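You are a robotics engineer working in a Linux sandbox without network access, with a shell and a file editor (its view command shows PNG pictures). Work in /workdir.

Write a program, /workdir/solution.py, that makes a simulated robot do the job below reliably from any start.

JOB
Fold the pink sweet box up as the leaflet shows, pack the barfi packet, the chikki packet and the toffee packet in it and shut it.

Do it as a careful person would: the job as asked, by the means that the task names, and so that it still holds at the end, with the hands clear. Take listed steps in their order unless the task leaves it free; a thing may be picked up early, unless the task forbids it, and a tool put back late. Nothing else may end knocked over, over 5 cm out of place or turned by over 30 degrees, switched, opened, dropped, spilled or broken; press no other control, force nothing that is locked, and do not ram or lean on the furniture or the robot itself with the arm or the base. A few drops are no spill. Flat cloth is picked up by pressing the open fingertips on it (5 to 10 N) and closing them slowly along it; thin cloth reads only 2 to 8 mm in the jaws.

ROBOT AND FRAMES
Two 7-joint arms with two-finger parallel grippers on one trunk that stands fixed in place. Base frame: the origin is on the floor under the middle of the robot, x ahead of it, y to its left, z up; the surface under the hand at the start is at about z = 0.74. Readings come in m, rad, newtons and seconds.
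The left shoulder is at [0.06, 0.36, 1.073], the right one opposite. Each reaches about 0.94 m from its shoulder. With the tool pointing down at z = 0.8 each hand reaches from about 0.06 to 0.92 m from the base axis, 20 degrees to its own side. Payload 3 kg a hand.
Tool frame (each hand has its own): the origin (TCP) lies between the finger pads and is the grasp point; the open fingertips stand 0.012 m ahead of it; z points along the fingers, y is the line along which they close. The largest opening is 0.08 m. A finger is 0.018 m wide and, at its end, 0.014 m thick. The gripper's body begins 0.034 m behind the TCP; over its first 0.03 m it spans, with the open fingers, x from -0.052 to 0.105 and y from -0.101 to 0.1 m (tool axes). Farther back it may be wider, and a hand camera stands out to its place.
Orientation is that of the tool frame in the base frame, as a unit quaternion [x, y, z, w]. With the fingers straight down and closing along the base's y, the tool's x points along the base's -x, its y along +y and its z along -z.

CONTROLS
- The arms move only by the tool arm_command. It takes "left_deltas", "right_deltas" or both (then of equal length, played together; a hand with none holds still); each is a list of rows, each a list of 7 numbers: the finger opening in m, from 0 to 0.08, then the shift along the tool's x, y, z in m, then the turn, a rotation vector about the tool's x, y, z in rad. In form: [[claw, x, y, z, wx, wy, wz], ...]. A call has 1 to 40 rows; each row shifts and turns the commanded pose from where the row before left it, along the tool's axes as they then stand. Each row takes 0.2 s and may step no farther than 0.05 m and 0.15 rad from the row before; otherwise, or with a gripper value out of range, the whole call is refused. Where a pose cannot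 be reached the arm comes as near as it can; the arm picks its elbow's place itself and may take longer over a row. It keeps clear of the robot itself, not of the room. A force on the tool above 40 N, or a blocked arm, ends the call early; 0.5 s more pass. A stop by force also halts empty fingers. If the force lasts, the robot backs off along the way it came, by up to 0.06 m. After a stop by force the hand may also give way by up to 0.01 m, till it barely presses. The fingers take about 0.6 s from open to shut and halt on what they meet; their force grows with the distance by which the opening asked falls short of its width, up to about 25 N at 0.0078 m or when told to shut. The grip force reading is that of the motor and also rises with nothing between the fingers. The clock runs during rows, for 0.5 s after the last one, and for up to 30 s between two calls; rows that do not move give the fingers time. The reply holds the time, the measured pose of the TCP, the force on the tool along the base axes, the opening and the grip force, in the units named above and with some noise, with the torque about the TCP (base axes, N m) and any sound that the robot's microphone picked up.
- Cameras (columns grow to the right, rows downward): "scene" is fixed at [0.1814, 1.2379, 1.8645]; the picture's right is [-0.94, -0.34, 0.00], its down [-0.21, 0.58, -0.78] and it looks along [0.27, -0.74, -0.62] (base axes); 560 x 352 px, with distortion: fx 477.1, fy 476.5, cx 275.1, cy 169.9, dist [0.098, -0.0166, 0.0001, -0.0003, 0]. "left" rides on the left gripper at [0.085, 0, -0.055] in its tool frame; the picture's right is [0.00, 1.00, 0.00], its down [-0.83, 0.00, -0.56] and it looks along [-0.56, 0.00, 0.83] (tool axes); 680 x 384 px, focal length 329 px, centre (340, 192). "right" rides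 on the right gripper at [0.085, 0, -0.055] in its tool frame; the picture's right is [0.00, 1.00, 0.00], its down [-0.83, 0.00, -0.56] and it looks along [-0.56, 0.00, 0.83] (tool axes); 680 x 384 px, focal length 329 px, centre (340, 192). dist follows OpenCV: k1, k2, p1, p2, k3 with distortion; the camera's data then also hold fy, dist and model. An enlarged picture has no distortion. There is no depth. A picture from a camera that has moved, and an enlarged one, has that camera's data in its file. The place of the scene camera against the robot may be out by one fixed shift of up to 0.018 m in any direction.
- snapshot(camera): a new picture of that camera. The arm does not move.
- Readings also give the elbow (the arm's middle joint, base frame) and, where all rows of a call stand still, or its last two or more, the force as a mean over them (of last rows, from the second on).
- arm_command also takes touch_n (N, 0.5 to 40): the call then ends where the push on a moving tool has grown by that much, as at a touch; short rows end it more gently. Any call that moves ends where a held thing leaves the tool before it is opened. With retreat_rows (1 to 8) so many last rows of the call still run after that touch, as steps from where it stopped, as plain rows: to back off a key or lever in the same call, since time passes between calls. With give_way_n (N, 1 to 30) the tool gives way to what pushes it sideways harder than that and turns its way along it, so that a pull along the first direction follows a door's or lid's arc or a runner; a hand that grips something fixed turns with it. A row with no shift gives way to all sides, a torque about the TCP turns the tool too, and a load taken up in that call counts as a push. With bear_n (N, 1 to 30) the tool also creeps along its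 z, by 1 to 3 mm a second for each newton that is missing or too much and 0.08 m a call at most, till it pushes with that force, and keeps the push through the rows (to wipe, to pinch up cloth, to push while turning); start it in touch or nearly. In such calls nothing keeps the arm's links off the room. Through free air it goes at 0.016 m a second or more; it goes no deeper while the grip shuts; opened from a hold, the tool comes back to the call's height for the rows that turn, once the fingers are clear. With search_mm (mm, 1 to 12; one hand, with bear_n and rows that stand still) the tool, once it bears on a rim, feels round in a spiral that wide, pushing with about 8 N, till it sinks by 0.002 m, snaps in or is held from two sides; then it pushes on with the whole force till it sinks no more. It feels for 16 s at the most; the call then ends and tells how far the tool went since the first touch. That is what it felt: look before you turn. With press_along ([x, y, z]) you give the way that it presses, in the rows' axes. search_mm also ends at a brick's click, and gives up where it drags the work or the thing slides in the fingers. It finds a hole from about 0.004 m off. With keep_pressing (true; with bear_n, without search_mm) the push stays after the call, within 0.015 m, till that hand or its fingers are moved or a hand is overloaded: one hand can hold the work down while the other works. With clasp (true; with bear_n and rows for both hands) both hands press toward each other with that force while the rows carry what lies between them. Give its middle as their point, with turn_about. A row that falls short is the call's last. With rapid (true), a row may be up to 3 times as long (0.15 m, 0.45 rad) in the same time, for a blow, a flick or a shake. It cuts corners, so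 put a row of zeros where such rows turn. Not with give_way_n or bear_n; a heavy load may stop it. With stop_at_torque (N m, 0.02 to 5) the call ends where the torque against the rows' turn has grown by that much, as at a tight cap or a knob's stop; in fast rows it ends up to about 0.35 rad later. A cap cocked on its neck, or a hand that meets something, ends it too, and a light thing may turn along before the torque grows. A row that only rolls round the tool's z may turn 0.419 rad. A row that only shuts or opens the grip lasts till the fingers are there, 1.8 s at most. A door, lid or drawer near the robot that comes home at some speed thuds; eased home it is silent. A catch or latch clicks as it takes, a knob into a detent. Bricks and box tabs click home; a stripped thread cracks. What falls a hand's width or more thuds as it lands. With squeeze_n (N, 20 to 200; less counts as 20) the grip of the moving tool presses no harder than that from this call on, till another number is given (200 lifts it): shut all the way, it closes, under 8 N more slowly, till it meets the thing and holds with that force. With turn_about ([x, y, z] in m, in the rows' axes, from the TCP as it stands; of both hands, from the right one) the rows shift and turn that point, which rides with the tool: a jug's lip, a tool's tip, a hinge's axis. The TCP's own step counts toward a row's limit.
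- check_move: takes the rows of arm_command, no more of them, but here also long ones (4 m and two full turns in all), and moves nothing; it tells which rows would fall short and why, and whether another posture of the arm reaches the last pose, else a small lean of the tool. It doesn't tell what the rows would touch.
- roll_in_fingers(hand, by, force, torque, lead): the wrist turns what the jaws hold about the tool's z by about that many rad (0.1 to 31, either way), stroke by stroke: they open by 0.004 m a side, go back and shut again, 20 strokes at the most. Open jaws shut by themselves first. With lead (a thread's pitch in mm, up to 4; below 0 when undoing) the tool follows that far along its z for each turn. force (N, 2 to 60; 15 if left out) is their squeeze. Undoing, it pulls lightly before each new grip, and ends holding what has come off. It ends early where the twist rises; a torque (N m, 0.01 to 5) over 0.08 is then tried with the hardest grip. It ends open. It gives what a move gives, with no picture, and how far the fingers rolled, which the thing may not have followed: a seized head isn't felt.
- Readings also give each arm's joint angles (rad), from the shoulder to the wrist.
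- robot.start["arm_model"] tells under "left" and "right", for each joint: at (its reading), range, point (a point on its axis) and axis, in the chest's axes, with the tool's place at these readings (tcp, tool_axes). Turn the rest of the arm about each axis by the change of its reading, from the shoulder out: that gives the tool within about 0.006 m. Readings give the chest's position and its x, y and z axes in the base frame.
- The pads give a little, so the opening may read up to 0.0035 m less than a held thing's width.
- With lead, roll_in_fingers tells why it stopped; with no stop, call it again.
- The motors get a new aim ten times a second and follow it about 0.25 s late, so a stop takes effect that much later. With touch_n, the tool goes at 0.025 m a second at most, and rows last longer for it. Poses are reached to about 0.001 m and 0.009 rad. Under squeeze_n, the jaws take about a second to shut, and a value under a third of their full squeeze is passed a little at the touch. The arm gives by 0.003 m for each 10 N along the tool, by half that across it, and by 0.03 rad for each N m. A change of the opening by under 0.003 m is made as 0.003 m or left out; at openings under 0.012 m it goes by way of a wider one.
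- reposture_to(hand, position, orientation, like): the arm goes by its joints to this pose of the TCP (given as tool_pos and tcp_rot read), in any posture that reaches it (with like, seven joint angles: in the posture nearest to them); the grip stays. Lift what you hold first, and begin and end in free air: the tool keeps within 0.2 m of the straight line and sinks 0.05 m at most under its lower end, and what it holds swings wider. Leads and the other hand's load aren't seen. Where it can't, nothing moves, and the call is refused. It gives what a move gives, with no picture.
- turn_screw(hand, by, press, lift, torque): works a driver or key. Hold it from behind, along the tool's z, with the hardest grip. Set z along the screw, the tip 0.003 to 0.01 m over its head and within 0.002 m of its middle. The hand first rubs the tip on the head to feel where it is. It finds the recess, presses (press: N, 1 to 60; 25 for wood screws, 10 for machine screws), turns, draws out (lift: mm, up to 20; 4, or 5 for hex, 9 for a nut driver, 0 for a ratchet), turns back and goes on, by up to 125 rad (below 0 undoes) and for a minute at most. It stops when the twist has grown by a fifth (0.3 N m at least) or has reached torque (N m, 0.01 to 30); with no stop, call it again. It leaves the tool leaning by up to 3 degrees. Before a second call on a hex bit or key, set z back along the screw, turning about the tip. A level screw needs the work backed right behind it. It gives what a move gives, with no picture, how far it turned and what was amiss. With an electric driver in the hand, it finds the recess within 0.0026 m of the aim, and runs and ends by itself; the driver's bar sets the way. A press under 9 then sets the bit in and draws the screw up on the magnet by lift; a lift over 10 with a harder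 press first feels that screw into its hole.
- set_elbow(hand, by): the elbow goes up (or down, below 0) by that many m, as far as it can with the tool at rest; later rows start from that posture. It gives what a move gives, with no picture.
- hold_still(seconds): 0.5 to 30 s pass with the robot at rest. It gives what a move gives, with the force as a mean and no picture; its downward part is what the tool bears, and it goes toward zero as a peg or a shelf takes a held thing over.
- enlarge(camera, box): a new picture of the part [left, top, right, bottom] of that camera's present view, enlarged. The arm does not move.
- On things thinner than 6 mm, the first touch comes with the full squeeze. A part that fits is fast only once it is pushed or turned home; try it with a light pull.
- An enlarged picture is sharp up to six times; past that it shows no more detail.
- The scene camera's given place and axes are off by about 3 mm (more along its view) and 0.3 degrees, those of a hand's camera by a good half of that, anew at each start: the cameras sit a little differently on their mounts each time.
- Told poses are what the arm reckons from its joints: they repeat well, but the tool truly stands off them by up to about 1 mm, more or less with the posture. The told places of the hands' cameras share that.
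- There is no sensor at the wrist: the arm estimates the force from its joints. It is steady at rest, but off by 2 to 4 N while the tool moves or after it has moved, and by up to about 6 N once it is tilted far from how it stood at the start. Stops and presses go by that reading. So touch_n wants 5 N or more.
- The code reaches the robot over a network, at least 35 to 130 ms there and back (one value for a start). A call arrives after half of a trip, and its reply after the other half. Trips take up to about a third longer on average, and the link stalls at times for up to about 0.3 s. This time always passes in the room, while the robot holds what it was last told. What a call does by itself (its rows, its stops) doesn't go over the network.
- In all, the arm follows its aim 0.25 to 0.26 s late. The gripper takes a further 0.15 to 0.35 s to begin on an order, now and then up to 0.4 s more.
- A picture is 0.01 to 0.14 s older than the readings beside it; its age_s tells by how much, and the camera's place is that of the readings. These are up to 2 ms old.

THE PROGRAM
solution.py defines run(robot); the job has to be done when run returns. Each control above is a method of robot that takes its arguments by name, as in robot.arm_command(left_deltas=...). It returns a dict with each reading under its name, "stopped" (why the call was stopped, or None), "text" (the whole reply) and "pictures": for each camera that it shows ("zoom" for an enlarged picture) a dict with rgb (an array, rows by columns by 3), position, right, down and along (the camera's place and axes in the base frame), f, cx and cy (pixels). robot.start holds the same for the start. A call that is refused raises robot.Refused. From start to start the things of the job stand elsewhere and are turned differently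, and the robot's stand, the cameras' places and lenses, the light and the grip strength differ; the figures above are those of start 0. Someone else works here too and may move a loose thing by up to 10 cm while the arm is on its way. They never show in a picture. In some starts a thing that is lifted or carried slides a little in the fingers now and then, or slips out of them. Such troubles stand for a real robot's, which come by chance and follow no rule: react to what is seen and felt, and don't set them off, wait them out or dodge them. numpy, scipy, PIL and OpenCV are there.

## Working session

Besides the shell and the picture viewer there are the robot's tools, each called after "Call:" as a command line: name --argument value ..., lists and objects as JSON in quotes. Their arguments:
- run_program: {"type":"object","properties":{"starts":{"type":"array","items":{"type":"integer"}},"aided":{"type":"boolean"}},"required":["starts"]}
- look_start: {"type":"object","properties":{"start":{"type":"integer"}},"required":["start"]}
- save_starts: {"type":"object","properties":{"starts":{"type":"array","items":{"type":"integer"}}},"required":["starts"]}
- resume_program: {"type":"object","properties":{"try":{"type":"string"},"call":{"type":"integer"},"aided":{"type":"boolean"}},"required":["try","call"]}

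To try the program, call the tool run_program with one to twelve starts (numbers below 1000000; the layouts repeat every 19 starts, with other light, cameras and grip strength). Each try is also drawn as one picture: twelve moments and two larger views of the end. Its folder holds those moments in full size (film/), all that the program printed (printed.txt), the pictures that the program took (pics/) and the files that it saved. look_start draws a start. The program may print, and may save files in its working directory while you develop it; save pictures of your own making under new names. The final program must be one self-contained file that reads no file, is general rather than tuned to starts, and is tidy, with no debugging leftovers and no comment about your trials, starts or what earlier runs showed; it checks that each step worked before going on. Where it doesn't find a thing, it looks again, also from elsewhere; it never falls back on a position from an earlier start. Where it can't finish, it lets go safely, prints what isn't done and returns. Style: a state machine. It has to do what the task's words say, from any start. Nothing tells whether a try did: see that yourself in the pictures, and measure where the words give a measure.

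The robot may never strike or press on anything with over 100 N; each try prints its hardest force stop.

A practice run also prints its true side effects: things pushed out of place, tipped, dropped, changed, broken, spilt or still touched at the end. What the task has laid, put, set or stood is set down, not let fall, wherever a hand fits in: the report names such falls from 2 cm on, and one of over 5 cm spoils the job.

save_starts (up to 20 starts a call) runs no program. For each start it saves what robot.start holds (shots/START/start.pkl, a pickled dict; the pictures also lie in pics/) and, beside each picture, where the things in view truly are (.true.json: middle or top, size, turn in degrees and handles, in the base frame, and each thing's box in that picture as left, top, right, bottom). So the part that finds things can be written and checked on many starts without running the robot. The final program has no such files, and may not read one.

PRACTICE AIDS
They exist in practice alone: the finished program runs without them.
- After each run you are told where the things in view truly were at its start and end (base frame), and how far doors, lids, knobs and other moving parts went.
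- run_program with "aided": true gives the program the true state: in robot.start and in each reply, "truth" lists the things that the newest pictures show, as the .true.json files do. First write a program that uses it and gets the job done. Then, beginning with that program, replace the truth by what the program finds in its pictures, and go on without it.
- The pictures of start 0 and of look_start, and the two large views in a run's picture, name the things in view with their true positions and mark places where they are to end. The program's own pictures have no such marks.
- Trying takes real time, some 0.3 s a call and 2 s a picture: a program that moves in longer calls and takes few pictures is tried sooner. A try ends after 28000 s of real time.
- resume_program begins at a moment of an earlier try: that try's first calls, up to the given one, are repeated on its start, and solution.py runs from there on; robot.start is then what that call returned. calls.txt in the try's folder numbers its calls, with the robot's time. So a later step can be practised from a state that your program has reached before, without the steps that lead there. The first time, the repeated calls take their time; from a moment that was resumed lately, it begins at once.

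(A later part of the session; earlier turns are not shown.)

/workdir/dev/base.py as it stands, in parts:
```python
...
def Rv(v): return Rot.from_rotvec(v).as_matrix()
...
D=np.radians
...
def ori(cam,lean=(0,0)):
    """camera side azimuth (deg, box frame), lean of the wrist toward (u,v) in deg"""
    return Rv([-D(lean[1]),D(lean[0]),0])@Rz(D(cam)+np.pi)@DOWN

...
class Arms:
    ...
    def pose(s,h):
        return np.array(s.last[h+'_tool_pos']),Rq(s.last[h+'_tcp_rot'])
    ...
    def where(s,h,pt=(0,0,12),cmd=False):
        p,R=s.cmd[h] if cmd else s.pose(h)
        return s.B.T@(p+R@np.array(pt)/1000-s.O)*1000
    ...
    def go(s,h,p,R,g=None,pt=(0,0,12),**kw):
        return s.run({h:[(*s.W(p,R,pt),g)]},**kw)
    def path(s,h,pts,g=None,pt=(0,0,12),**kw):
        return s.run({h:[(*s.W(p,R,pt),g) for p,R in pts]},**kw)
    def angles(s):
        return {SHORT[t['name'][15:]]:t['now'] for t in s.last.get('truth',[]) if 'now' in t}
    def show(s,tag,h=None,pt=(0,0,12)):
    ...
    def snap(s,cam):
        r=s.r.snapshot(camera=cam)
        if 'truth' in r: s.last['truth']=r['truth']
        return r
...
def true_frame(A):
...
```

Call:
run_program --starts '[0]' --aided true

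```text
start 0: the program ran to its end; ended at 56 s after 49 calls; force stops 0; side effects: sweet box is still touched; sweet box back is still touched; picture: runs/016_start0/film.png
truly, at the start (base frame, m): pink sweet box middle [0.569, 0.142, 0.741], turned -101.0 degrees; barfi packet middle [0.665, -0.184, 0.758], turned 156.0 degrees; pink sweet box inside top [0.573, 0.141, 0.743], turned -101.0 degrees; chikki packet middle [0.631, -0.262, 0.758], turned 156.0 degrees; toffee packet middle [0.596, -0.34, 0.758], turned 156.0 degrees; pink sweet box back wall middle [0.657, 0.125, 0.741], turned to -0.0 degrees (shut 90.0, open 0.0); pink sweet box left back ear middle [0.677, 0.237, 0.741], turned to 0.0 degrees (shut 90.0, open 0.0); pink sweet box left outer wall middle [0.593, 0.269, 0.741], turned to -0.0 degrees (shut 90.0, open 0.0); pink sweet box lid middle [0.744, 0.109, 0.741], turned to -0.0 degrees (shut 90.0, open 0.0); pink sweet box left lid wing middle [0.763, 0.215, 0.741], turned to 0.0 degrees (shut 90.0, open 0.0); pink sweet box left wall top middle [0.6, 0.307, 0.741], turned to 0.0 degrees (shut 90.0, open 0.0); pink sweet box front wall middle [0.481, 0.158, 0.741], turned to 0.0 degrees (shut 90.0, open 0.0); pink sweet box right back ear middle [0.635, 0.014, 0.741], turned to 0.0 degrees (shut 90.0, open 0.0); pink sweet box left front ear middle [0.504, 0.27, 0.741], turned to -0.0 degrees (shut 90.0, open 0.0); pink sweet box left inner wall middle [0.607, 0.344, 0.741], turned to 0.0 degrees (shut 90.0, open 0.0); pink sweet box right outer wall middle [0.545, 0.015, 0.741], turned to -0.0 degrees (shut 90.0, open 0.0)
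truly, at the end (base frame, m): pink sweet box middle [0.557, 0.129, 0.741], turned -98.0 degrees; pink sweet box inside top [0.561, 0.129, 0.743], turned -98.0 degrees; pink sweet box back wall middle [0.646, 0.116, 0.741], turned to -0.0 degrees (shut 90.0, open 0.0); pink sweet box right back ear middle [0.628, 0.004, 0.742], turned to 0.0 degrees (shut 90.0, open 0.0); pink sweet box front wall middle [0.469, 0.142, 0.742], turned to -0.0 degrees (shut 90.0, open 0.0); pink sweet box left front ear middle [0.487, 0.255, 0.742], turned to 0.0 degrees (shut 90.0, open 0.0); pink sweet box right outer wall middle [0.539, 0.002, 0.742], turned to 0.0 degrees (shut 90.0, open 0.0); pink sweet box lid middle [0.733, 0.104, 0.741], turned to 0.0 degrees (shut 90.0, open 0.0); pink sweet box right lid wing middle [0.717, -0.003, 0.742], turned to 0.0 degrees (shut 90.0, open 0.0); pink sweet box right wall top middle [0.533, -0.037, 0.742], turned to -0.0 degrees (shut 90.0, open 0.0); pink sweet box left outer wall middle [0.576, 0.257, 0.741], turned to -0.0 degrees (shut 90.0, open 0.0); pink sweet box left back ear middle [0.661, 0.229, 0.742], turned to 0.0 degrees (shut 90.0, open 0.0); pink sweet box right inner wall middle [0.528, -0.075, 0.742], turned to -0.0 degrees (shut 90.0, open 0.0); pink sweet box left wall top middle [0.582, 0.296, 0.741], turned to 0.0 degrees (shut 90.0, open 0.0); pink sweet box left lid wing middle [0.748, 0.211, 0.742], turned to 0.0 degrees (shut 90.0, open 0.0); pink sweet box tuck flap middle [0.816, 0.092, 0.742], turned to -0.0 degrees (shut 90.0, open 0.0)
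truly, parts that move: pink sweet box back wall turns from 90 (shut) to 0 (open) degrees: -0 at the start, -0 to -0 on the way, -0 at the end; pink sweet box left back ear turns from 90 (shut) to 0 (open) degrees: 0 at the start, 0 to 0 on the way, 0 at the end; pink sweet box left outer wall turns from 90 (shut) to 0 (open) degrees: -0 at the start, -0 to -0 on the way, -0 at the end; pink sweet box lid turns from 90 (shut) to 0 (open) degrees: -0 at the start, -0 to -0 on the way, 0 at the end; pink sweet box left lid wing turns from 90 (shut) to 0 (open) degrees: 0 at the start, 0 to 0 on the way, 0 at the end; pink sweet box left wall top turns from 90 (shut) to 0 (open) degrees: 0 at the start, 0 to 0 on the way, 0 at the end; pink sweet box front wall turns from 90 (shut) to 0 (open) degrees: 0 at the start, 0 to 10.6 on the way, -0 at the end; pink sweet box right back ear turns from 90 (shut) to 0 (open) degrees: 0 at the start, 0 to 0 on the way, 0 at the end
```

```bash
cd /workdir; d=$(ls -d runs/*|tail -1); cut -c1-200 $d/log.txt
```

```text
frame 0.5691 0.1418 -10.68 12
pre t=5.4 r [ 39.6 -20.2   8.2] F[-0.1  1.5  1. ] g80.0 e[0 0 0]  box[0 0 1] -11 0
  >> stopped in row 4 (right hand): the force on the tool changed by as much as was asked; the commanded pose now lies on the row's line, as far along as the tool got
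touch t=6.9 r [ 39.5 -20.7   3.1] F[0.7 0.6 1. ] g80.0 e[0 0 0]  box[1 0 1] -11 0
press2 t=7.6 r [ 40.2 -19.7   2.8] F[-0.7 -0.8  4.6] g80.0 e[0 0 0]  box[1 0 1] -11 0
 drag39 t=8.4 r [ 40.2 -19.7   2.8] F[-0.3 -0.6  4.7] g80.0 e[0 0 0]  box[1 0 1] -11 0
 drag38 t=9.2 r [ 39.7 -19.7   2.8] F[ 1.7 -0.8  4.5] g79.8 e[0 0 0]  box[1 0 1] -11 0
 drag35 t=10.1 r [ 36.4 -19.9   3. ] F[ 2.8 -0.1  4.9] g79.8 e[0 0 0]  box[0 1 1] -11 0
 drag30 t=11.3 r [ 31.2 -19.7   2.7] F[ 2.2 -0.4  5. ] g80.0 e[0 0 0]  box[-2  1  1] -11 0
 drag31 t=12.0 r [ 31.2 -19.7   2.7] F[ 1.  -1.3  5.3] g80.0 e[0 0 0]  box[-2  1  1] -11 0
 drag32 t=12.8 r [ 32.  -19.5   2.8] F[-0.3 -0.3  5.4] g80.0 e[0 0 0]  box[-2  1  1] -11 0
 drag35 t=13.8 r [ 34.1 -19.3   3. ] F[-1.7 -0.1  6. ] g80.0 e[0 0 0]  box[-1  1  1] -11 0
 drag40 t=14.9 r [ 39.3 -19.    3. ] F[-3.6  1.3  5.5] g79.8 e[0 0 0]  box[1 1 1] -11 0
press4 t=15.7 r [ 39.7 -19.    3. ] F[-4.8  0.5  8.8] g80.0 e[0 0 0]  box[1 1 1] -11 0
 drag39 t=16.5 r [ 39.7 -19.    3. ] F[-3.2  0.2  8.6] g80.0 e[0 0 0]  box[1 1 1] -11 0
 drag38 t=17.2 r [ 39.7 -19.    3. ] F[-0.4  0.5  8. ] g80.0 e[0 0 0]  box[1 1 1] -11 0
 drag35 t=18.2 r [ 37.4 -19.5   2.9] F[2.8 1.7 7.4] g80.0 e[0 0 0]  box[0 1 1] -11 0
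 drag30 t=19.3 r [ 32.9 -19.6   2.8] F[ 4.2 -0.3  7.3] g79.8 e[0 0 0]  box[-2  1  1] -11 0
 drag31 t=20.1 r [ 32.9 -19.6   2.8] F[ 2.1 -2.3  8.4] g79.8 e[0 0 0]  box[-2  1  1] -11 0
 drag32 t=20.9 r [ 32.9 -19.7   2.8] F[-0.8 -2.7  9.3] g79.8 e[0 0 0]  box[-2  1  1] -11 0
 drag35 t=21.8 r [ 34.8 -19.3   3. ] F[-3.7 -1.6  9.3] g80.0 e[0 0 0]  box[-1  1  1] -11 0
 drag40 t=23.0 r [ 40.  -18.8   2.6] F[-4.6  1.3 10.3] g80.0 e[0 0 0]  box[1 1 1] -11 0
press7 t=23.8 r [ 40.  -18.8   2.5] F[-5.9 -1.7 15.3] g80.0 e[0 0 0]  box[1 1 1] -11 0
 drag39 t=24.5 r [ 40.  -18.8   2.5] F[-3.8  0.1 15.1] g80.0 e[0 0 0]  box[1 1 1] -11 0
 drag38 t=25.3 r [ 40.  -18.8   2.5] F[-0.7  0.7 13.9] g80.0 e[0 0 0]  box[1 2 1] -11 0
 drag35 t=26.2 r [ 39.3 -18.9   2.8] F[ 3.5  1.4 13.1] g79.8 e[0 0 0]  box[1 1 1] -11 0
 drag30 t=27.4 r [ 34.5 -19.3   2.8] F[ 5.5  0.9 13.7] g79.5 e[0 0 0]  box[-2  2  1] -11 0
 drag31 t=28.2 r [ 34.4 -19.3   2.7] F[ 4.5  0.1 14.1] g79.5 e[0 0 0]  box[-2  2  1] -11 0
 drag32 t=28.9 r [ 34.4 -19.3   2.7] F[ 2.  -2.2 15.2] g79.5 e[0 0 0]  box[-2  2  1] -11 0
 drag35 t=29.9 r [ 35.  -19.4   2.9] F[-5.4 -4.4 17.7] g80.0 e[0 0 0]  box[-2  2  1] -11 0
 drag40 t=31.1 r [ 39.3 -17.9   3. ] F[-8.  -1.4 14.6] g80.0 e[0 0 0]  box[1 2 1] -11 0
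moved t=34.6 r [ 19.4 -40.1   3. ] F[1.4 4.1 7.8] g79.8 e[0 0 0]  box[-11 -16   2] -8 0
frame 0.5549 0.1276 -7.97 12
ill pressing with: 20
right_ft_torque: [-0.33, 0.27, 0.01]
right_gripper_width: 0.08
right_grip_force: 0.1
right_joint angles: [0.321, 0.918, 0.358, 1.642, -0.291, 0.52, -0.66]
right_elbow: [0.3341, -0.239, 1.2039]
right joints allow a turn about the tool's z of: [3.316, -3.316]
chest position: [-0.0005, -0.0003, 1.0729]
chest axes: [[1.0, 0.0, 0.0005], [0.0, 1.0, 0.0002], [-0.0005, -0.0002, 1.0]]
held t=40.0 r [ 61.3 -46.8   4.3] F[-4.1 -6.8 19.6] g80.0 e[0 0 0]  box[1 2 1] -8 0
  >> stopped in row 4 (left hand): the force on the tool changed by as much as was asked; the commanded pose now lies on the row's line, as far along as the tool got
dn t=45.2 l [-128.    45.2    0.4] F[0.6 1.2 2. ] g0.0 e[0 0 0]  box[1 2 1] -8 0
dn t=46.0 l [-129.    44.6    0.7] F[0.5 1.5 0.5] g0.0 e[0 0 0]  box[1 2 1] -8 0
force: 0.0
right_joint angles: [0.321, 0.92, 0.358, 1.641, -0.291, 0.52, -0.66]
right_elbow: [0.3339, -0.2389, 1.2032]
left joints allow a turn about the tool's z of: [3.142, -4.014]
chest position: [-0.0004, -0.0, 1.0729]
chest axes: [[1.0, 0.0, 0.0006], [0.0, 1.0, 0.0001], [-0.0006, -0.0001, 1.0]]
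in t=47.8 l [-123.    45.2    0.5] F[-5.7  1.4  1.9] g0.0 e[0 0 0]  box[1 2 1] -8 0
 t=47.8 r [ 61.6 -46.7   4.3] F[-3.3 -6.  19. ] g80.0 e[0 0 0]  box[1 2 1] -8 0
lift t=48.9 l [-122.6   45.9    4.1] F[-6.8  3.2 -1.9] g0.0 e[0 0 0] F=3.2 box[2 2 2] -8 0
lift t=50.1 l [-122.3   45.5    9.4] F[-3.6  4.  -1.8] g0.0 e[0 0 0] F=7.3 box[2 2 2] -8 0
lift t=51.2 l [-121.5   45.3   13.9] F[-3.6  1.8 -2.6] g0.0 e[0 0 0] F=10.6 box[2 2 2] -8 0
lift t=52.4 l [-117.4   45.    20. ] F[1.3 0.7 0.5] g0.0 e[0 0 0]  box[2 2 1] -8 0
lift t=53.5 l [-109.7   45.    25.8] F[ 0.6  0.6 -1.5] g0.0 e[0 0 0]  box[2 2 1] -8 0
lift t=54.7 l [-103.2   44.8   31.1] F[ 0.6 -0.5  1.3] g0.0 e[0 0 0]  box[2 2 1] -8 0
 t=54.7 r [ 62.8 -46.1   4.4] F[-2.8 -5.8 20.7] g80.0 e[0 0 0]  box[2 2 1] -8 0
rel t=56.0 l [-118.2   44.7   30.6] F[1.5 0.3 1.3] g0.0 e[0 0 0]  box[2 2 1] -8 0
frame 0.5575 0.1292 -8.24 12
```

```bash
cd /workdir; cat > dev/prim.py <<'EOF'
Z=np.array([0,0,1.])
HAND={1:'left',-1:'right'}
def sync(A,h): A.cmd[h]=A.pose(h)
def rise(A,h,z,g=None):
    """straight up so that the fingertips are at z"""
    p,R=A.cmd[h]; A.run({h:[(p+Z*max(0.02,z-A.where(h)[2])/1000,R,g)]},step=0.02); sync(A,h)
def press(A,h,N,d=-Z,rows=8,**kw):
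    R=A.B.T@A.cmd[h][1]
    A.last=A.r.arm_command(**{h+'_deltas':[[A.grip[h],0,0,0,0,0,0]]*rows},bear_n=N,press_along=[float(x) for x in R.T@d],**kw); sync(A,h)
def hold(A,h,p,R,N=25,g=0.08,pt=(0,0,12),top=60):
    p=np.array(p,float)
    A.path(h,[(p+Z*top,R),(p+Z*6,R)],g,pt=pt,step=0.03)
    press(A,h,N,keep_pressing=True); A.show('hold',h,pt)
def tilt(R,n,a):
    """lean the wrist by a degrees toward the horizontal direction n"""
    return Rv(np.cross(Z,n)*D(a))@R
def lead(R,n,g):
    """leading bottom edge of the finger that faces -n"""
    return (0,np.sign(-n@R[:,1])*(g*500+13.5),12)
def arc(P,n,a,r,w=0): return np.array([*P,1.4])+n*(r*np.cos(D(a))+w*np.sin(D(a)))+Z*(r*np.sin(D(a))-w*np.cos(D(a)))
def edge_lift(A,h,P,n,r,R0,N=10,g=0.08,top=45,key=None,step=0.004,lam=8,dl=0.2,z0=0.6):
    n=np.array([*n,0.]); pt=lead(R0,n,g); R=tilt(R0,-n,lam)
    p=np.array([*P,z0])+n*(r+5)
    A.path(h,[(p+Z*70,R),(p+Z*8,R)],g,pt=pt,step=0.03); A.go(h,p,R,pt=pt,step=0.003)
    press(A,h,N,-n,rows=7); A.show(' in',h,pt)
    q=A.where(h,pt); off=q-arc(P,n,0,r)
    R=A.B.T@A.cmd[h][1]
    A.path(h,[(arc(P,n,a,r)+off,tilt(R0,-n,lam+dl*a)) for a in np.arange(4,top+1,4)],pt=pt,step=0.05,bear_n=N,press_along=[float(x) for x in R.T@-n])
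    A.show(' up',h,pt)
    A.go(h,A.where(h,pt)+n*30+Z*5,R0,pt=pt,step=0.01); sync(A,h); A.show(' rel',h,pt)
def fold(A,h,P,n,r,R0,a0,a1,g=0.08,dwell=7,rr=None,N=None):
    n=np.array([*n,0.]); pt=lead(R0,n,g); rr=rr or r-11
    zs=max(2.5,min(r*np.sin(D(a0))-10,8))
    p0=np.array([*P,zs])+n*(r*np.cos(D(a0))+8)
    A.path(h,[(p0+Z*40,R0),(p0,R0)],g,pt=pt,step=0.02)
    W=[]
    for a in np.r_[np.arange(a0,a1,6),a1]:
        w=arc(P,n,a,rr,1.4)
        if a<90:
            k=np.clip((a-a0)/40,0,1); e=arc(P,n,a,r,1.4)
            zz=e[2]-(r*np.sin(D(a0))-zs)
            w=np.array([*(e[:2]-n[:2]*1),min(zz,w[2]) if a>45 else zz])
        W.append((w,R0))
    A.path(h,W,pt=pt,step=0.008); A.show(' over',h,pt)
    A.last=A.r.hold_still(seconds=dwell); A.show(' dwell',h,pt)
    A.path(h,[(arc(P,n,a,rr+k,1.4),R0) for a,k in ((a1-15,0),(a1-35,3),(a1-50,8))]+[(arc(P,n,80,r+25),R0)],pt=pt,step=0.01); A.show(' back',h,pt)
EOF
cat > dev/p1.py <<'EOF'
def run(robot):
    A=Arms(robot); true_frame(A)
    RH=ori(-90,(0,-15))
    A.run({'right':[(*A.W((60,-50,100),RH),0.08)],'left':[(*A.W((-150,60,120),ori(90)),0.08)]})
    hold(A,'right',(60,-50,5),RH,27)
    edge_lift(A,'left',(-54,40),(-1,0),70.4,ori(90),N=10)
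    rise(A,'right',30); true_frame(A)
    hold(A,'right',(135,-55,5),RH,27,top=25)
    fold(A,'left',(-54,50),(-1,0),70.4,ori(90),max(8,A.angles()['F']),138)
    rise(A,'left',120); rise(A,'right',60); A.snap('scene'); true_frame(A)
    for s in (1,-1):
        w,o=HAND[s],HAND[-s]
        RH=ori(-90*s,(0,-15*s))
        A.run({o:[(*A.W((110,-60*s,100),RH),0.08)],w:[(*A.W((90,200*s,120),ori(180)),0.08)]})
        hold(A,o,(110,-55*s,5),RH,25)
        edge_lift(A,w,(84,90*s),(0,s),49.5,ori(180),N=8)
        k='lbe' if s>0 else 'rbe'
        fold(A,w,(84,90*s),(0,s),49.5,ori(180),max(8,A.angles().get(k,17)),152)
        rise(A,w,120); rise(A,o,100); A.snap('scene'); true_frame(A)
EOF
cat dev/base.py dev/prim.py dev/p1.py > solution.py
```

```text
(no output)
```

Call:
run_program --starts '[0]' --aided true

```text
start 0: the program ran to its end; ended at 113 s after 48 calls; force stops 1, the hardest at 40 N; side effects: none; picture: runs/017_start0/film.png
truly, at the start (base frame, m): pink sweet box middle [0.569, 0.142, 0.741], turned -101.0 degrees; barfi packet middle [0.665, -0.184, 0.758], turned 156.0 degrees; pink sweet box inside top [0.573, 0.141, 0.743], turned -101.0 degrees; chikki packet middle [0.631, -0.262, 0.758], turned 156.0 degrees; toffee packet middle [0.596, -0.34, 0.758], turned 156.0 degrees; pink sweet box back wall middle [0.657, 0.125, 0.741], turned to -0.0 degrees (shut 90.0, open 0.0); pink sweet box left back ear middle [0.677, 0.237, 0.741], turned to 0.0 degrees (shut 90.0, open 0.0); pink sweet box left outer wall middle [0.593, 0.269, 0.741], turned to -0.0 degrees (shut 90.0, open 0.0); pink sweet box lid middle [0.744, 0.109, 0.741], turned to -0.0 degrees (shut 90.0, open 0.0); pink sweet box left lid wing middle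 [0.763, 0.215, 0.741], turned to 0.0 degrees (shut 90.0, open 0.0); pink sweet box left wall top middle [0.6, 0.307, 0.741], turned to 0.0 degrees (shut 90.0, open 0.0); pink sweet box front wall middle [0.481, 0.158, 0.741], turned to 0.0 degrees (shut 90.0, open 0.0); pink sweet box right back ear middle [0.635, 0.014, 0.741], turned to 0.0 degrees (shut 90.0, open 0.0); pink sweet box left front ear middle [0.504, 0.27, 0.741], turned to -0.0 degrees (shut 90.0, open 0.0); pink sweet box left inner wall middle [0.607, 0.344, 0.741], turned to 0.0 degrees (shut 90.0, open 0.0); pink sweet box right outer wall middle [0.545, 0.015, 0.741], turned to -0.0 degrees (shut 90.0, open 0.0)
truly, at the end (base frame, m): pink sweet box middle [0.597, 0.138, 0.742], turned -103.0 degrees; barfi packet middle [0.667, -0.178, 0.758], turned 156.0 degrees; pink sweet box inside top [0.6, 0.138, 0.743], turned -103.0 degrees; chikki packet middle [0.632, -0.255, 0.758], turned 156.0 degrees; pink sweet box left back ear middle [0.702, 0.206, 0.766], turned to 91.6 degrees (shut 90.0, open 0.0); pink sweet box back wall middle [0.684, 0.119, 0.742], turned to 0.1 degrees (shut 90.0, open 0.0); pink sweet box right back ear middle [0.663, 0.031, 0.766], turned to 89.3 degrees (shut 90.0, open 0.0); pink sweet box left lid wing middle [0.793, 0.206, 0.742], turned to 0.0 degrees (shut 90.0, open 0.0); pink sweet box lid middle [0.77, 0.1, 0.741], turned to 0.0 degrees (shut 90.0, open 0.0); pink sweet box right wall top middle [0.56, -0.025, 0.742], turned to -0.0 degrees (shut 90.0, open 0.0); pink sweet box right outer wall middle [0.568, 0.013, 0.742], turned to 0.0 degrees (shut 90.0, open 0.0); pink sweet box right inner wall middle [0.552, -0.063, 0.742], turned to -0.0 degrees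 (shut 90.0, open 0.0); pink sweet box left outer wall middle [0.625, 0.264, 0.742], turned to 0.0 degrees (shut 90.0, open 0.0); pink sweet box right lid wing middle [0.746, -0.006, 0.742], turned to 0.1 degrees (shut 90.0, open 0.0); pink sweet box left wall top middle [0.633, 0.302, 0.742], turned to -0.0 degrees (shut 90.0, open 0.0); pink sweet box tuck flap middle [0.852, 0.082, 0.742], turned to 0.0 degrees (shut 90.0, open 0.0)
truly, parts that move: pink sweet box back wall turns from 90 (shut) to 0 (open) degrees: -0 at the start, -0 to 0.1 on the way, 0.1 at the end; pink sweet box left back ear turns from 90 (shut) to 0 (open) degrees: 0 at the start, 0 to 154.8 on the way, 91.6 at the end; pink sweet box left outer wall turns from 90 (shut) to 0 (open) degrees: -0 at the start, -0 to -0 on the way, 0 at the end; pink sweet box lid turns from 90 (shut) to 0 (open) degrees: -0 at the start, -0 to -0 on the way, 0 at the end; pink sweet box left lid wing turns from 90 (shut) to 0 (open) degrees: 0 at the start, 0 to 0 on the way, 0 at the end; pink sweet box left wall top turns from 90 (shut) to 0 (open) degrees: 0 at the start, 0 to 0 on the way, -0 at the end; pink sweet box front wall turns from 90 (shut) to 0 (open) degrees: 0 at the start, -0.3 to 0.7 on the way, -0.3 at the end; pink sweet box right back ear turns from 90 (shut) to 0 (open) degrees: 0 at the start, 0 to 151.8 on the way, 89.3 at the end
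```

```bash
cd /workdir; d=$(ls -d runs/*|tail -1); cut -c1-200 $d/log.txt
```

```text
frame 0.5691 0.1418 -10.68 12
hold t=5.8 r [ 58.7 -50.6   5.2] F[1.1 1.  2. ] g80.0 e[0 0 0]  box[0 0 1] -11 0
 in t=10.5 l [-105.7   40.1    0.9] F[-1.5  0.2 -0.6] g80.0 e[0 0 0]  box[20 -2  2] -12 0
 up t=13.2 l [-52.7  40.2  47.4] F[0.8 1.2 0.3] g80.0 e[0 0 0] F=0.7 box[22 -2  1] -12 0
 rel t=14.6 l [-83.2  39.9  51.9] F[-0.3 -0.2 -0.1] g80.0 e[0 0 0] F=0.7 box[22 -2  2] -12 0
frame 0.5898 0.1361 -11.86 12
hold t=19.4 r [135.9 -54.5   4.8] F[-6.1 -6.  26.1] g80.0 e[0 0 0] F=0.7 box[0 0 2] -12 0
 over t=26.1 l [-11.1  50.3  43.1] F[-1.8  2.   0.7] g80.0 e[0 0 0]  box[4 2 2] -12 0
 dwell t=33.7 l [-11.3  50.4  43.3] F[-1.9  1.9  0.5] g80.0 e[0 0 0]  box[4 2 2] -12 0
 back t=36.4 l [-72.   51.   96.4] F[-1.1  0.5  0.1] g80.0 e[0 0 0]  box[4 2 2] -12 0
frame 0.5932 0.1373 -12.51 12
hold t=46.8 r [110.7 -54.2   4.7] F[-7.  -6.  25.6] g80.0 e[0 0 0]  box[1 1 2] -12 0
 in t=52.2 l [ 83.6 140.5   0.4] F[0.9 7.6 2.3] g78.8 e[0 0 0]  box[1 1 2] -12 0
 up t=55.1 l [ 83.4 127.3  35.1] F[0.8 5.1 3.2] g79.0 e[0 0 0] lbe=44.3 box[1 1 2] -12 0
 rel t=56.7 l [ 84.  155.8  39.7] F[0.6 0.5 0.4] g80.0 e[0 0 0] lbe=17.5 box[1 1 2] -12 0
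 over t=63.4 l [83.9 56.5 20.5] F[-0.6  1.7  1.9] g79.8 e[0 0 0] lbe=154.3 box[2 1 2] -12 0
 dwell t=71.0 l [83.6 56.4 20.3] F[0.8 1.1 2.3] g80.0 e[0 0 0] lbe=154.8 box[2 1 2] -12 0
 back t=73.5 l [ 83.8 102.1  74.6] F[1.3 1.6 0.5] g80.0 e[0 0 0] lbe=91.6 box[2 1 2] -12 0
frame 0.5947 0.138 -12.52 12
hold t=83.8 l [110.6  55.2   5.2] F[-9.9  2.2 24.3] g80.0 e[0 0 0] lbe=91.6 box[0 0 2] -12 0
 in t=88.5 r [  84.2 -138.3    0.4] F[-1.  -7.7  2.8] g78.5 e[0 0 0] lbe=91.6 box[1 0 2] -12 0
 up t=91.2 r [  85.  -125.1   35.8] F[ 1.3 -3.7  3.8] g79.0 e[0 0 0] lbe=91.6 rbe=44.8 box[1 0 2] -12 0
 rel t=93.3 r [  84.5 -152.7   39.7] F[ 0.  -0.1  1.2] g80.0 e[0 0 0] lbe=91.6 rbe=18.1 box[1 0 2] -12 0
 over t=100.1 r [ 83.4 -56.4  21.2] F[-0.1 -0.5  2.4] g79.8 e[0 0 0] lbe=91.6 rbe=151.8 box[1 0 2] -13 0
 dwell t=107.6 r [ 83.5 -56.3  21.4] F[-0.1 -0.4  2.5] g79.8 e[0 0 0] lbe=91.6 rbe=151.4 box[2 1 2] -13 0
 back t=110.2 r [  84.  -102.3   74.9] F[0.5 0.4 0.3] g80.0 e[0 0 0] lbe=91.6 rbe=89.3 box[2 1 2] -13 0
frame 0.5966 0.1384 -12.56 12
```

```bash
cd /workdir; python - <<'EOF'
s=open('dev/prim.py').read()
a=s.index('def hold(');b=s.index('def tilt(')
s=s[:a]+'''def force(A,h): return A.B.T@np.array(A.last[h+'_force'])
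def nudge(A,h,d,g=None,step=0.003,**kw):
    p,R=A.cmd[h]; A.run({h:[(p+A.B@np.array(d,float)/1000,R,g)]},step=step,**kw)
def bear(A,h,F,n=3):
    for k in range(n):
        e=force(A,h)-np.array(F,float)
        if k and np.abs(e).max()<2: break
        nudge(A,h,e/np.array([3.5,3.5,2.5])+(np.array([-0.2,0,0])*-e[2]/2.5))
def hold(A,h,p,R,N=25,g=0.08,pt=(0,0,12),top=60,pre=(0,0)):
    p=np.array(p,float)
    A.path(h,[(p+Z*top,R),(p+Z*5,R)],g,pt=pt,step=0.03)
    nudge(A,h,(0,0,-15),touch_n=5); sync(A,h)
    bear(A,h,(*pre,N)); A.show('hold',h,pt)
'''+s[b:]
s=s.replace("A.last=A.r.arm_command(**{h+'_deltas':[[A.grip[h],0,0,0,0,0,0]]*rows},bear_n=N,press_along=[float(x) for x in R.T@d],**kw); sync(A,h)",
"A.run({h:[(*A.cmd[h],None)]*rows},bear_n=N,press_along=[float(x) for x in R.T@d],**kw)")
s+='''
def front_ear(A,s,top=148,z=36,g=60):
    h=HAND[s]; R=ori(90*s); c=np.array([-54,90*s,0.])
    def pose(a,g,r=39):
        """centre of the hand when the rear finger bears on the ear at angle a"""
        e=c+np.array([np.sin(D(a)),s*np.cos(D(a)),0])*r; nrm=np.array([-np.cos(D(a)),s*np.sin(D(a)),0])
        f=e+nrm*1.4+np.array([6.75*np.clip(nrm[0]*4,-1,1),9*np.clip(nrm[1]*4,-1,1),0])
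        return np.array([f[0]-6.75-g/2,f[1],z]),R,g/1000
    p0=pose(0,g)[0]-[12,0,0]
    A.path(h,[(p0+Z*60,R),(p0,R)],g/1000,step=0.03)
    W=[pose(a,g) for a in range(0,121,10)]
    A.run({h:[(*A.W(p,R),gg) for p,R,gg in W]},step=0.008); A.show(' swept',h)
    gap=2.8+39*np.sin(D(top)); p=np.array([-55.4+gap/2,s*(90+39*np.cos(D(top))+9),z])
    A.go(h,p,R,gap/1000,step=0.002); A.show(' shut',h)
    A.last=A.r.hold_still(seconds=7); A.show(' dwell',h)
    A.go(h,(-60+35,s*80,z),R,0.07,step=0.003)
    A.go(h,(-60+35,s*120,z),R,0.07,step=0.008); A.show(' open',h)
    rise(A,h,100); A.show(' off',h)
'''
open('dev/prim.py','w').write(s)
EOF
cat > dev/p1.py <<'EOF'
def run(robot):
    A=Arms(robot); true_frame(A)
    RH=ori(-90,(0,-15))
    A.run({'right':[(*A.W((60,-50,100),RH),0.08)],'left':[(*A.W((-150,60,120),ori(90)),0.08)]})
    hold(A,'right',(60,-50,5),RH,27,pre=(2,0))
    edge_lift(A,'left',(-54,40),(-1,0),70.4,ori(90),N=10)
    rise(A,'right',30); true_frame(A)
    hold(A,'right',(135,-55,5),RH,25,top=25)
    fold(A,'left',(-54,50),(-1,0),70.4,ori(90),max(8,A.angles()['F']),142)
    rise(A,'left',120); A.snap('scene'); true_frame(A)
    front_ear(A,1)
    rise(A,'right',30); A.snap('scene'); true_frame(A)
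    hold(A,'right',(75,-50,5),RH,25,top=25)
    A.go('left',(0,250,150),ori(180))
    edge_lift(A,'left',(0,171.1),(0,1),68.2,ori(180),N=8)
    A.snap('scene'); A.show('end')
EOF
cat dev/base.py dev/prim.py dev/p1.py > solution.py
```

```text
(no output)
```

Call:
run_program --starts '[0]' --aided true

```text
start 0: the program ran to its end; ended at 82 s after 44 calls; force stops 0; side effects: sweet box is still touched; sweet box back is still touched; sweet box lid is still touched; picture: runs/018_start0/film.png
truly, at the start (base frame, m): pink sweet box middle [0.569, 0.142, 0.741], turned -101.0 degrees; barfi packet middle [0.665, -0.184, 0.758], turned 156.0 degrees; pink sweet box inside top [0.573, 0.141, 0.743], turned -101.0 degrees; chikki packet middle [0.631, -0.262, 0.758], turned 156.0 degrees; toffee packet middle [0.596, -0.34, 0.758], turned 156.0 degrees; pink sweet box back wall middle [0.657, 0.125, 0.741], turned to -0.0 degrees (shut 90.0, open 0.0); pink sweet box left back ear middle [0.677, 0.237, 0.741], turned to 0.0 degrees (shut 90.0, open 0.0); pink sweet box left outer wall middle [0.593, 0.269, 0.741], turned to -0.0 degrees (shut 90.0, open 0.0); pink sweet box lid middle [0.744, 0.109, 0.741], turned to -0.0 degrees (shut 90.0, open 0.0); pink sweet box left lid wing middle [0.763, 0.215, 0.741], turned to 0.0 degrees (shut 90.0, open 0.0); pink sweet box left wall top middle [0.6, 0.307, 0.741], turned to 0.0 degrees (shut 90.0, open 0.0); pink sweet box front wall middle [0.481, 0.158, 0.741], turned to 0.0 degrees (shut 90.0, open 0.0); pink sweet box right back ear middle [0.635, 0.014, 0.741], turned to 0.0 degrees (shut 90.0, open 0.0); pink sweet box left front ear middle [0.504, 0.27, 0.741], turned to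 -0.0 degrees (shut 90.0, open 0.0); pink sweet box left inner wall middle [0.607, 0.344, 0.741], turned to 0.0 degrees (shut 90.0, open 0.0); pink sweet box right outer wall middle [0.545, 0.015, 0.741], turned to -0.0 degrees (shut 90.0, open 0.0)
truly, at the end (base frame, m): pink sweet box middle [0.593, 0.15, 0.742], turned -114.0 degrees; pink sweet box inside top [0.596, 0.149, 0.743], turned -114.0 degrees; pink sweet box back wall middle [0.675, 0.114, 0.741], turned to -0.0 degrees (shut 90.0, open 0.0); pink sweet box right back ear middle [0.627, 0.011, 0.742], turned to 1.4 degrees (shut 90.0, open 0.0); pink sweet box right outer wall middle [0.54, 0.032, 0.742], turned to 0.2 degrees (shut 90.0, open 0.0); pink sweet box lid middle [0.755, 0.079, 0.741], turned to 0.0 degrees (shut 90.0, open 0.0); pink sweet box right lid wing middle [0.711, -0.02, 0.742], turned to 1.3 degrees (shut 90.0, open 0.0); pink sweet box left inner wall middle [0.676, 0.339, 0.744], turned to -1.2 degrees (shut 90.0, open 0.0); pink sweet box right wall top middle [0.525, -0.003, 0.742], turned to 0.0 degrees (shut 90.0, open 0.0); pink sweet box front wall middle [0.539, 0.174, 0.776], turned to 83.0 degrees (shut 90.0, open 0.0); pink sweet box right front ear middle [0.493, 0.07, 0.775], turned to -1.3 degrees (shut 90.0, open 0.0); pink sweet box left wall top middle [0.661, 0.304, 0.742], turned to 4.3 degrees (shut 90.0, open 0.0); pink sweet box left back ear middle [0.719, 0.219, 0.742], turned to 0.0 degrees (shut 90.0, open 0.0); pink sweet box right inner wall middle [0.509, -0.038, 0.742], turned to -0.0 degrees (shut 90.0, open 0.0); pink sweet box left outer wall middle [0.645, 0.268, 0.742], turned to -0.0 degrees (shut 90.0, open 0.0); pink sweet box left lid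 wing middle [0.798, 0.178, 0.742], turned to 0.0 degrees (shut 90.0, open 0.0)
truly, parts that move: pink sweet box back wall turns from 90 (shut) to 0 (open) degrees: -0 at the start, -0 to 3 on the way, -0 at the end; pink sweet box left back ear turns from 90 (shut) to 0 (open) degrees: 0 at the start, 0 to 0 on the way, 0 at the end; pink sweet box left outer wall turns from 90 (shut) to 0 (open) degrees: -0 at the start, -0 to 2.6 on the way, -0 at the end; pink sweet box lid turns from 90 (shut) to 0 (open) degrees: -0 at the start, -0 to -0 on the way, 0 at the end; pink sweet box left lid wing turns from 90 (shut) to 0 (open) degrees: 0 at the start, 0 to 0 on the way, 0 at the end; pink sweet box left wall top turns from 90 (shut) to 0 (open) degrees: 0 at the start, 0 to 22.6 on the way, 4.3 at the end; pink sweet box front wall turns from 90 (shut) to 0 (open) degrees: 0 at the start, 0 to 141.1 on the way, 83 at the end; pink sweet box right back ear turns from 90 (shut) to 0 (open) degrees: 0 at the start, 0 to 1.4 on the way, 1.4 at the end
```

```bash
cd /workdir; d=$(ls -d runs/*|tail -1); grep -v 'stopped in row' $d/log.txt | cut -c1-200; tail -3 $d/calls.txt
```

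```text
frame 0.5691 0.1418 -10.68 12
hold t=9.2 r [ 59.4 -50.1   4.8] F[ 0.8 -2.  25. ] g80.0 e[0 0 0]  box[0 0 1] -11 0
 in t=14.0 l [-123.   40.    1.] F[-8.9 -1.4  2.3] g78.3 e[0 0 0]  box[0 0 1] -11 0
 up t=16.8 l [-103.3   40.    50.4] F[ 0.7 -0.2  2. ] g80.0 e[0 0 0] F=13.6 box[2 1 1] -11 0
 rel t=18.1 l [-133.7   40.    55.5] F[0.6 1.9 1.2] g80.0 e[0 0 0] F=13.6 box[2 1 1] -11 0
frame 0.569 0.1417 -11.31 10
hold t=24.9 r [135.  -54.5   4.9] F[ 0.6 -0.2 23.2] g79.8 e[0 0 0] F=13.6 box[0 0 2] -11 0
 over t=31.4 l [-9.4 50.4 40.7] F[-6.6  0.2  7.6] g78.5 e[0 0 0] F=139.4 lfe=-4.1 rfe=-4.1 box[0 0 2] -11 0
 dwell t=39.0 l [-8.7 50.3 39.6] F[-4.3  0.2  5.3] g79.0 e[0 0 0] F=141.1 lfe=-9.6 rfe=-9.6 box[0 0 2] -11 0
 back t=41.8 l [-70.5  50.6  94.5] F[0.4 1.5 0.2] g80.0 e[0 0 0] F=82.9 lfe=-1.0 box[0 0 2] -11 0
frame 0.5691 0.1417 -11.28 11
 swept t=48.5 l [-49.8  83.   38. ] F[-2.3  6.6  6.3] g59.5 e[0 0 1] F=137.6 lfe=-4.3 li=0.6 lt=1.0 rbe=1.4 rw=1.4 box[ 9 -5  1] -13 0
 shut t=50.7 l [-44.8  66.9  36.2] F[-1.1  3.3  1.4] g23.2 e[0 0 0] F=128.2 lfe=-0.9 li=0.6 lt=1.0 rbe=1.4 rw=1.4 box[ 8 -5  2] -13 0
 dwell t=58.2 l [-44.8  66.9  36.2] F[-1.1  3.4  1.6] g23.2 e[0 0 0] F=128.1 lfe=-0.9 li=0.6 lt=1.0 rbe=1.4 rw=1.4 box[ 8 -5  2] -13 0
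 open t=62.0 l [-25.9 120.7  36.4] F[-2.3 -1.9  2.9] g69.8 e[0 0 0] F=132.7 li=0.6 lt=0.9 rbe=1.4 rw=1.3 box[25 13  2] -24 0
 off t=63.4 l [-25.5 120.9  99.4] F[ 0.   1.4 -0.2] g70.0 e[0 0 0] F=83.2 lfe=1.1 lt=0.9 rbe=1.4 rw=1.3 box[25 13  2] -24 0
frame 0.5928 0.1504 -23.98 11
hold t=70.1 r [ 75.9 -50.    4.9] F[ 1.8 -0.7 23.4] g80.0 e[0 0 0] F=83.0 lfe=1.1 lt=0.9 rbe=1.4 rfe=-1.3 rw=1.3 box[0 1 2] -24 0
 in t=77.9 l [ -0.8 240.1   0.8] F[1.8 7.4 1.4] g79.0 e[0 0 0] F=83.0 li=0.7 lt=0.9 rbe=1.4 rfe=-1.3 rw=1.3 box[0 0 2] -24 0
 up t=80.6 l [ -0.9 224.7  48.9] F[0.4 4.1 0.8] g79.3 e[0 0 0] F=83.0 li=14.8 lo=2.6 lt=22.6 rbe=1.4 rfe=-1.3 rw=1.3 box[0 0 2] -24 0
 rel t=82.1 l [ -0.7 253.4  54. ] F[0.8 1.  0.2] g80.0 e[0 0 0] F=83.0 li=-1.2 lt=4.3 rbe=1.4 rfe=-1.3 rw=1.3 box[0 0 2] -24 0
end t=82.1 F=83.0 li=-1.2 lt=4.3 rbe=1.4 rfe=-1.3 rw=1.3 box[0 0 2] -24 0
42 80.6 s arm_command
43 82.1 s arm_command
44 82.1 s snapshot
```

```bash
cd /workdir; grep -n -E ' (4[1-4])\.' runs/018_start0/calls.txt; cat >> dev/prim.py <<'EOF'

def grip_front(A,s,N=12,v=62,lean=18,z=46):
    """the hand of side s takes the front wall near its own end"""
    h=HAND[s]; R=ori(90*s,(0,lean*s)); p=np.array([-55,v*s,z])
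    A.path(h,[(p+Z*70,R),(p,R)],0.045,step=0.03)
    A.go(h,p,R,0.0); A.show(' grip',h)
    if N: bear(A,h,(0,0,N)); A.show('hold',h)
def drop_front(A,s):
    h=HAND[s]; bear(A,h,(0,0,0),n=1); nudge(A,h,(0,0,0),g=0.03); rise(A,h,130)
def side_path(s,u=-4):
    """(pose of the hand's centre at the fingertips, R, g)"""
    n=np.array([0,s,0.]); W=[]
    def lead_at(v,z,lam,g):
        R=tilt(ori(180),n,lam); y=R[:,1]*s
        return np.array([u,v*s,z])+y*(g/2+13.5),R,g/1000
    def trail_at(v,z,lam,g):
        R=tilt(ori(180),n,lam); y=R[:,1]*s
        return np.array([u,v*s,z])-y*g/2,R,g/1000
    up=[lead_at(*a,65) for a in ((222,52,10),(208,73,17),(188,92,25),(160,106,33),(128,112,40),(98,108,45))]
    over=[trail_at(*a) for a in ((125,43,45,65),(110,45,45,65),(97,47,45,65),(97,47,36,58),(97,46,27,51),(97,44,18,44),(97,42,9,36),(97,38,0,28))]
    return up,over
EOF
cat > dev/p1.py <<'EOF'
def run(robot):
    A=Arms(robot); true_frame(A)
    A.cmd['right']=A.W((133,-56,-5),ori(-90,(0,-15)))
    rise(A,'right',130)
    A.go('left',(-60,150,130),ori(90))
    grip_front(A,-1)
    front_ear(A,1)
    A.snap('scene'); A.show('','right')
    A.go('left',(0,250,150),ori(180))
    edge_lift(A,'left',(0,167),(0,1),72.3,ori(180),N=8,top=64,dl=0.35,g=0.065)
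    A.snap('scene'); A.show('','right')
    n=np.array([0,1,0.]); R=ori(180); pt=lead(R,n,0.065)
    A.path('left',[((0,248,30),R),((0,248,1.5),R)],pt=pt,step=0.01)
    press(A,'left',5,-n,rows=6); A.show(' in','left',pt)
    A.path('left',[((0,236,15),R),((0,231,30),tilt(R,n,4))],pt=pt,step=0.005); A.show(' up','left',pt)
    up,over=side_path(1)
    for p,R,g in up+over:
        A.go('left',p,R,g,step=0.008); A.show(' roll','left')
    A.snap('scene'); A.snap('right')
    for g in (22,16,12,0):
        A.go('left',(-4,90,38),ori(180),g/1000,step=0.003); A.last=robot.hold_still(seconds=1); A.show(f' shut{g}','left')
    A.snap('right')
    A.go('left',(-4,90,38),ori(180),0.03);A.last=robot.hold_still(seconds=1); A.show(' open','left')
    A.snap('right')
EOF
cat dev/base.py dev/prim.py dev/p1.py > solution.py
```

```text
21:21 41.8 s arm_command
22:22 42.8 s arm_command
23:23 42.8 s snapshot
24:24 44.5 s arm_command
```

Call:
resume_program --try "018_start0" --call 23 --aided true

```text
start 0: the program ran to its end; ended at 123 s after 52 calls; force stops 0; side effects: sweet box front is still touched; sweet box left inner is still touched; picture: runs/019_start0/film.png
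truly, at the start (base frame, m): pink sweet box middle [0.569, 0.142, 0.741], turned -101.0 degrees; barfi packet middle [0.665, -0.184, 0.758], turned 156.0 degrees; pink sweet box inside top [0.573, 0.141, 0.743], turned -101.0 degrees; chikki packet middle [0.631, -0.262, 0.758], turned 156.0 degrees; toffee packet middle [0.596, -0.34, 0.758], turned 156.0 degrees; pink sweet box back wall middle [0.657, 0.125, 0.741], turned to -0.0 degrees (shut 90.0, open 0.0); pink sweet box left back ear middle [0.677, 0.237, 0.741], turned to 0.0 degrees (shut 90.0, open 0.0); pink sweet box left outer wall middle [0.593, 0.269, 0.741], turned to -0.0 degrees (shut 90.0, open 0.0); pink sweet box lid middle [0.744, 0.109, 0.741], turned to -0.0 degrees (shut 90.0, open 0.0); pink sweet box left lid wing middle [0.763, 0.215, 0.741], turned to 0.0 degrees (shut 90.0, open 0.0); pink sweet box left wall top middle [0.6, 0.307, 0.741], turned to 0.0 degrees (shut 90.0, open 0.0); pink sweet box front wall middle [0.481, 0.158, 0.741], turned to 0.0 degrees (shut 90.0, open 0.0); pink sweet box right back ear middle [0.635, 0.014, 0.741], turned to 0.0 degrees (shut 90.0, open 0.0); pink sweet box left front ear middle [0.504, 0.27, 0.741], turned to -0.0 degrees (shut 90.0, open 0.0); pink sweet box left inner wall middle [0.607, 0.344, 0.741], turned to 0.0 degrees (shut 90.0, open 0.0); pink sweet box right outer wall middle [0.545, 0.015, 0.741], turned to -0.0 degrees (shut 90.0, open 0.0)
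truly, at the end (base frame, m): pink sweet box middle [0.568, 0.143, 0.741], turned -101.0 degrees; barfi packet middle [0.665, -0.184, 0.758], turned 156.0 degrees; pink sweet box inside top [0.572, 0.142, 0.743], turned -101.0 degrees; chikki packet middle [0.631, -0.262, 0.758], turned 156.0 degrees; pink sweet box left outer wall middle [0.586, 0.235, 0.777], turned to 88.9 degrees (shut 90.0, open 0.0); pink sweet box left inner wall middle [0.582, 0.215, 0.781], turned to 67.2 degrees (shut 90.0, open 0.0); pink sweet box left wall top middle [0.586, 0.232, 0.813], turned to 89.4 degrees (shut 90.0, open 0.0); pink sweet box right front ear middle [0.493, 0.042, 0.776], turned to -1.0 degrees (shut 90.0, open 0.0); pink sweet box front wall middle [0.515, 0.153, 0.777], turned to 89.6 degrees (shut 90.0, open 0.0); pink sweet box right outer wall middle [0.543, 0.016, 0.742], turned to 0.2 degrees (shut 90.0, open 0.0); pink sweet box left back ear middle [0.677, 0.238, 0.742], turned to 0.0 degrees (shut 90.0, open 0.0); pink sweet box right wall top middle [0.536, -0.022, 0.742], turned to -0.0 degrees (shut 90.0, open 0.0); pink sweet box back wall middle [0.656, 0.126, 0.741], turned to -0.0 degrees (shut 90.0, open 0.0); pink sweet box right back ear middle [0.633, 0.014, 0.742], turned to 0.2 degrees (shut 90.0, open 0.0); pink sweet box right inner wall middle [0.529, -0.059, 0.742], turned to -0.0 degrees (shut 90.0, open 0.0); pink sweet box left lid wing middle [0.763, 0.215, 0.742], turned to 0.0 degrees (shut 90.0, open 0.0)
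truly, parts that move: pink sweet box back wall turns from 90 (shut) to 0 (open) degrees: -0 at the start, -0 to 0.1 on the way, -0 at the end; pink sweet box left back ear turns from 90 (shut) to 0 (open) degrees: 0 at the start, 0 to 0 on the way, 0 at the end; pink sweet box left outer wall turns from 90 (shut) to 0 (open) degrees: -0 at the start, -0 to 89.2 on the way, 88.9 at the end; pink sweet box lid turns from 90 (shut) to 0 (open) degrees: -0 at the start, -0 to -0 on the way, 0 at the end; pink sweet box left lid wing turns from 90 (shut) to 0 (open) degrees: 0 at the start, 0 to 0 on the way, 0 at the end; pink sweet box left wall top turns from 90 (shut) to 0 (open) degrees: 0 at the start, 0 to 98.6 on the way, 89.4 at the end; pink sweet box front wall turns from 90 (shut) to 0 (open) degrees: 0 at the start, 0 to 141.1 on the way, 89.6 at the end; pink sweet box right back ear turns from 90 (shut) to 0 (open) degrees: 0 at the start, 0 to 0.2 on the way, 0.2 at the end
```

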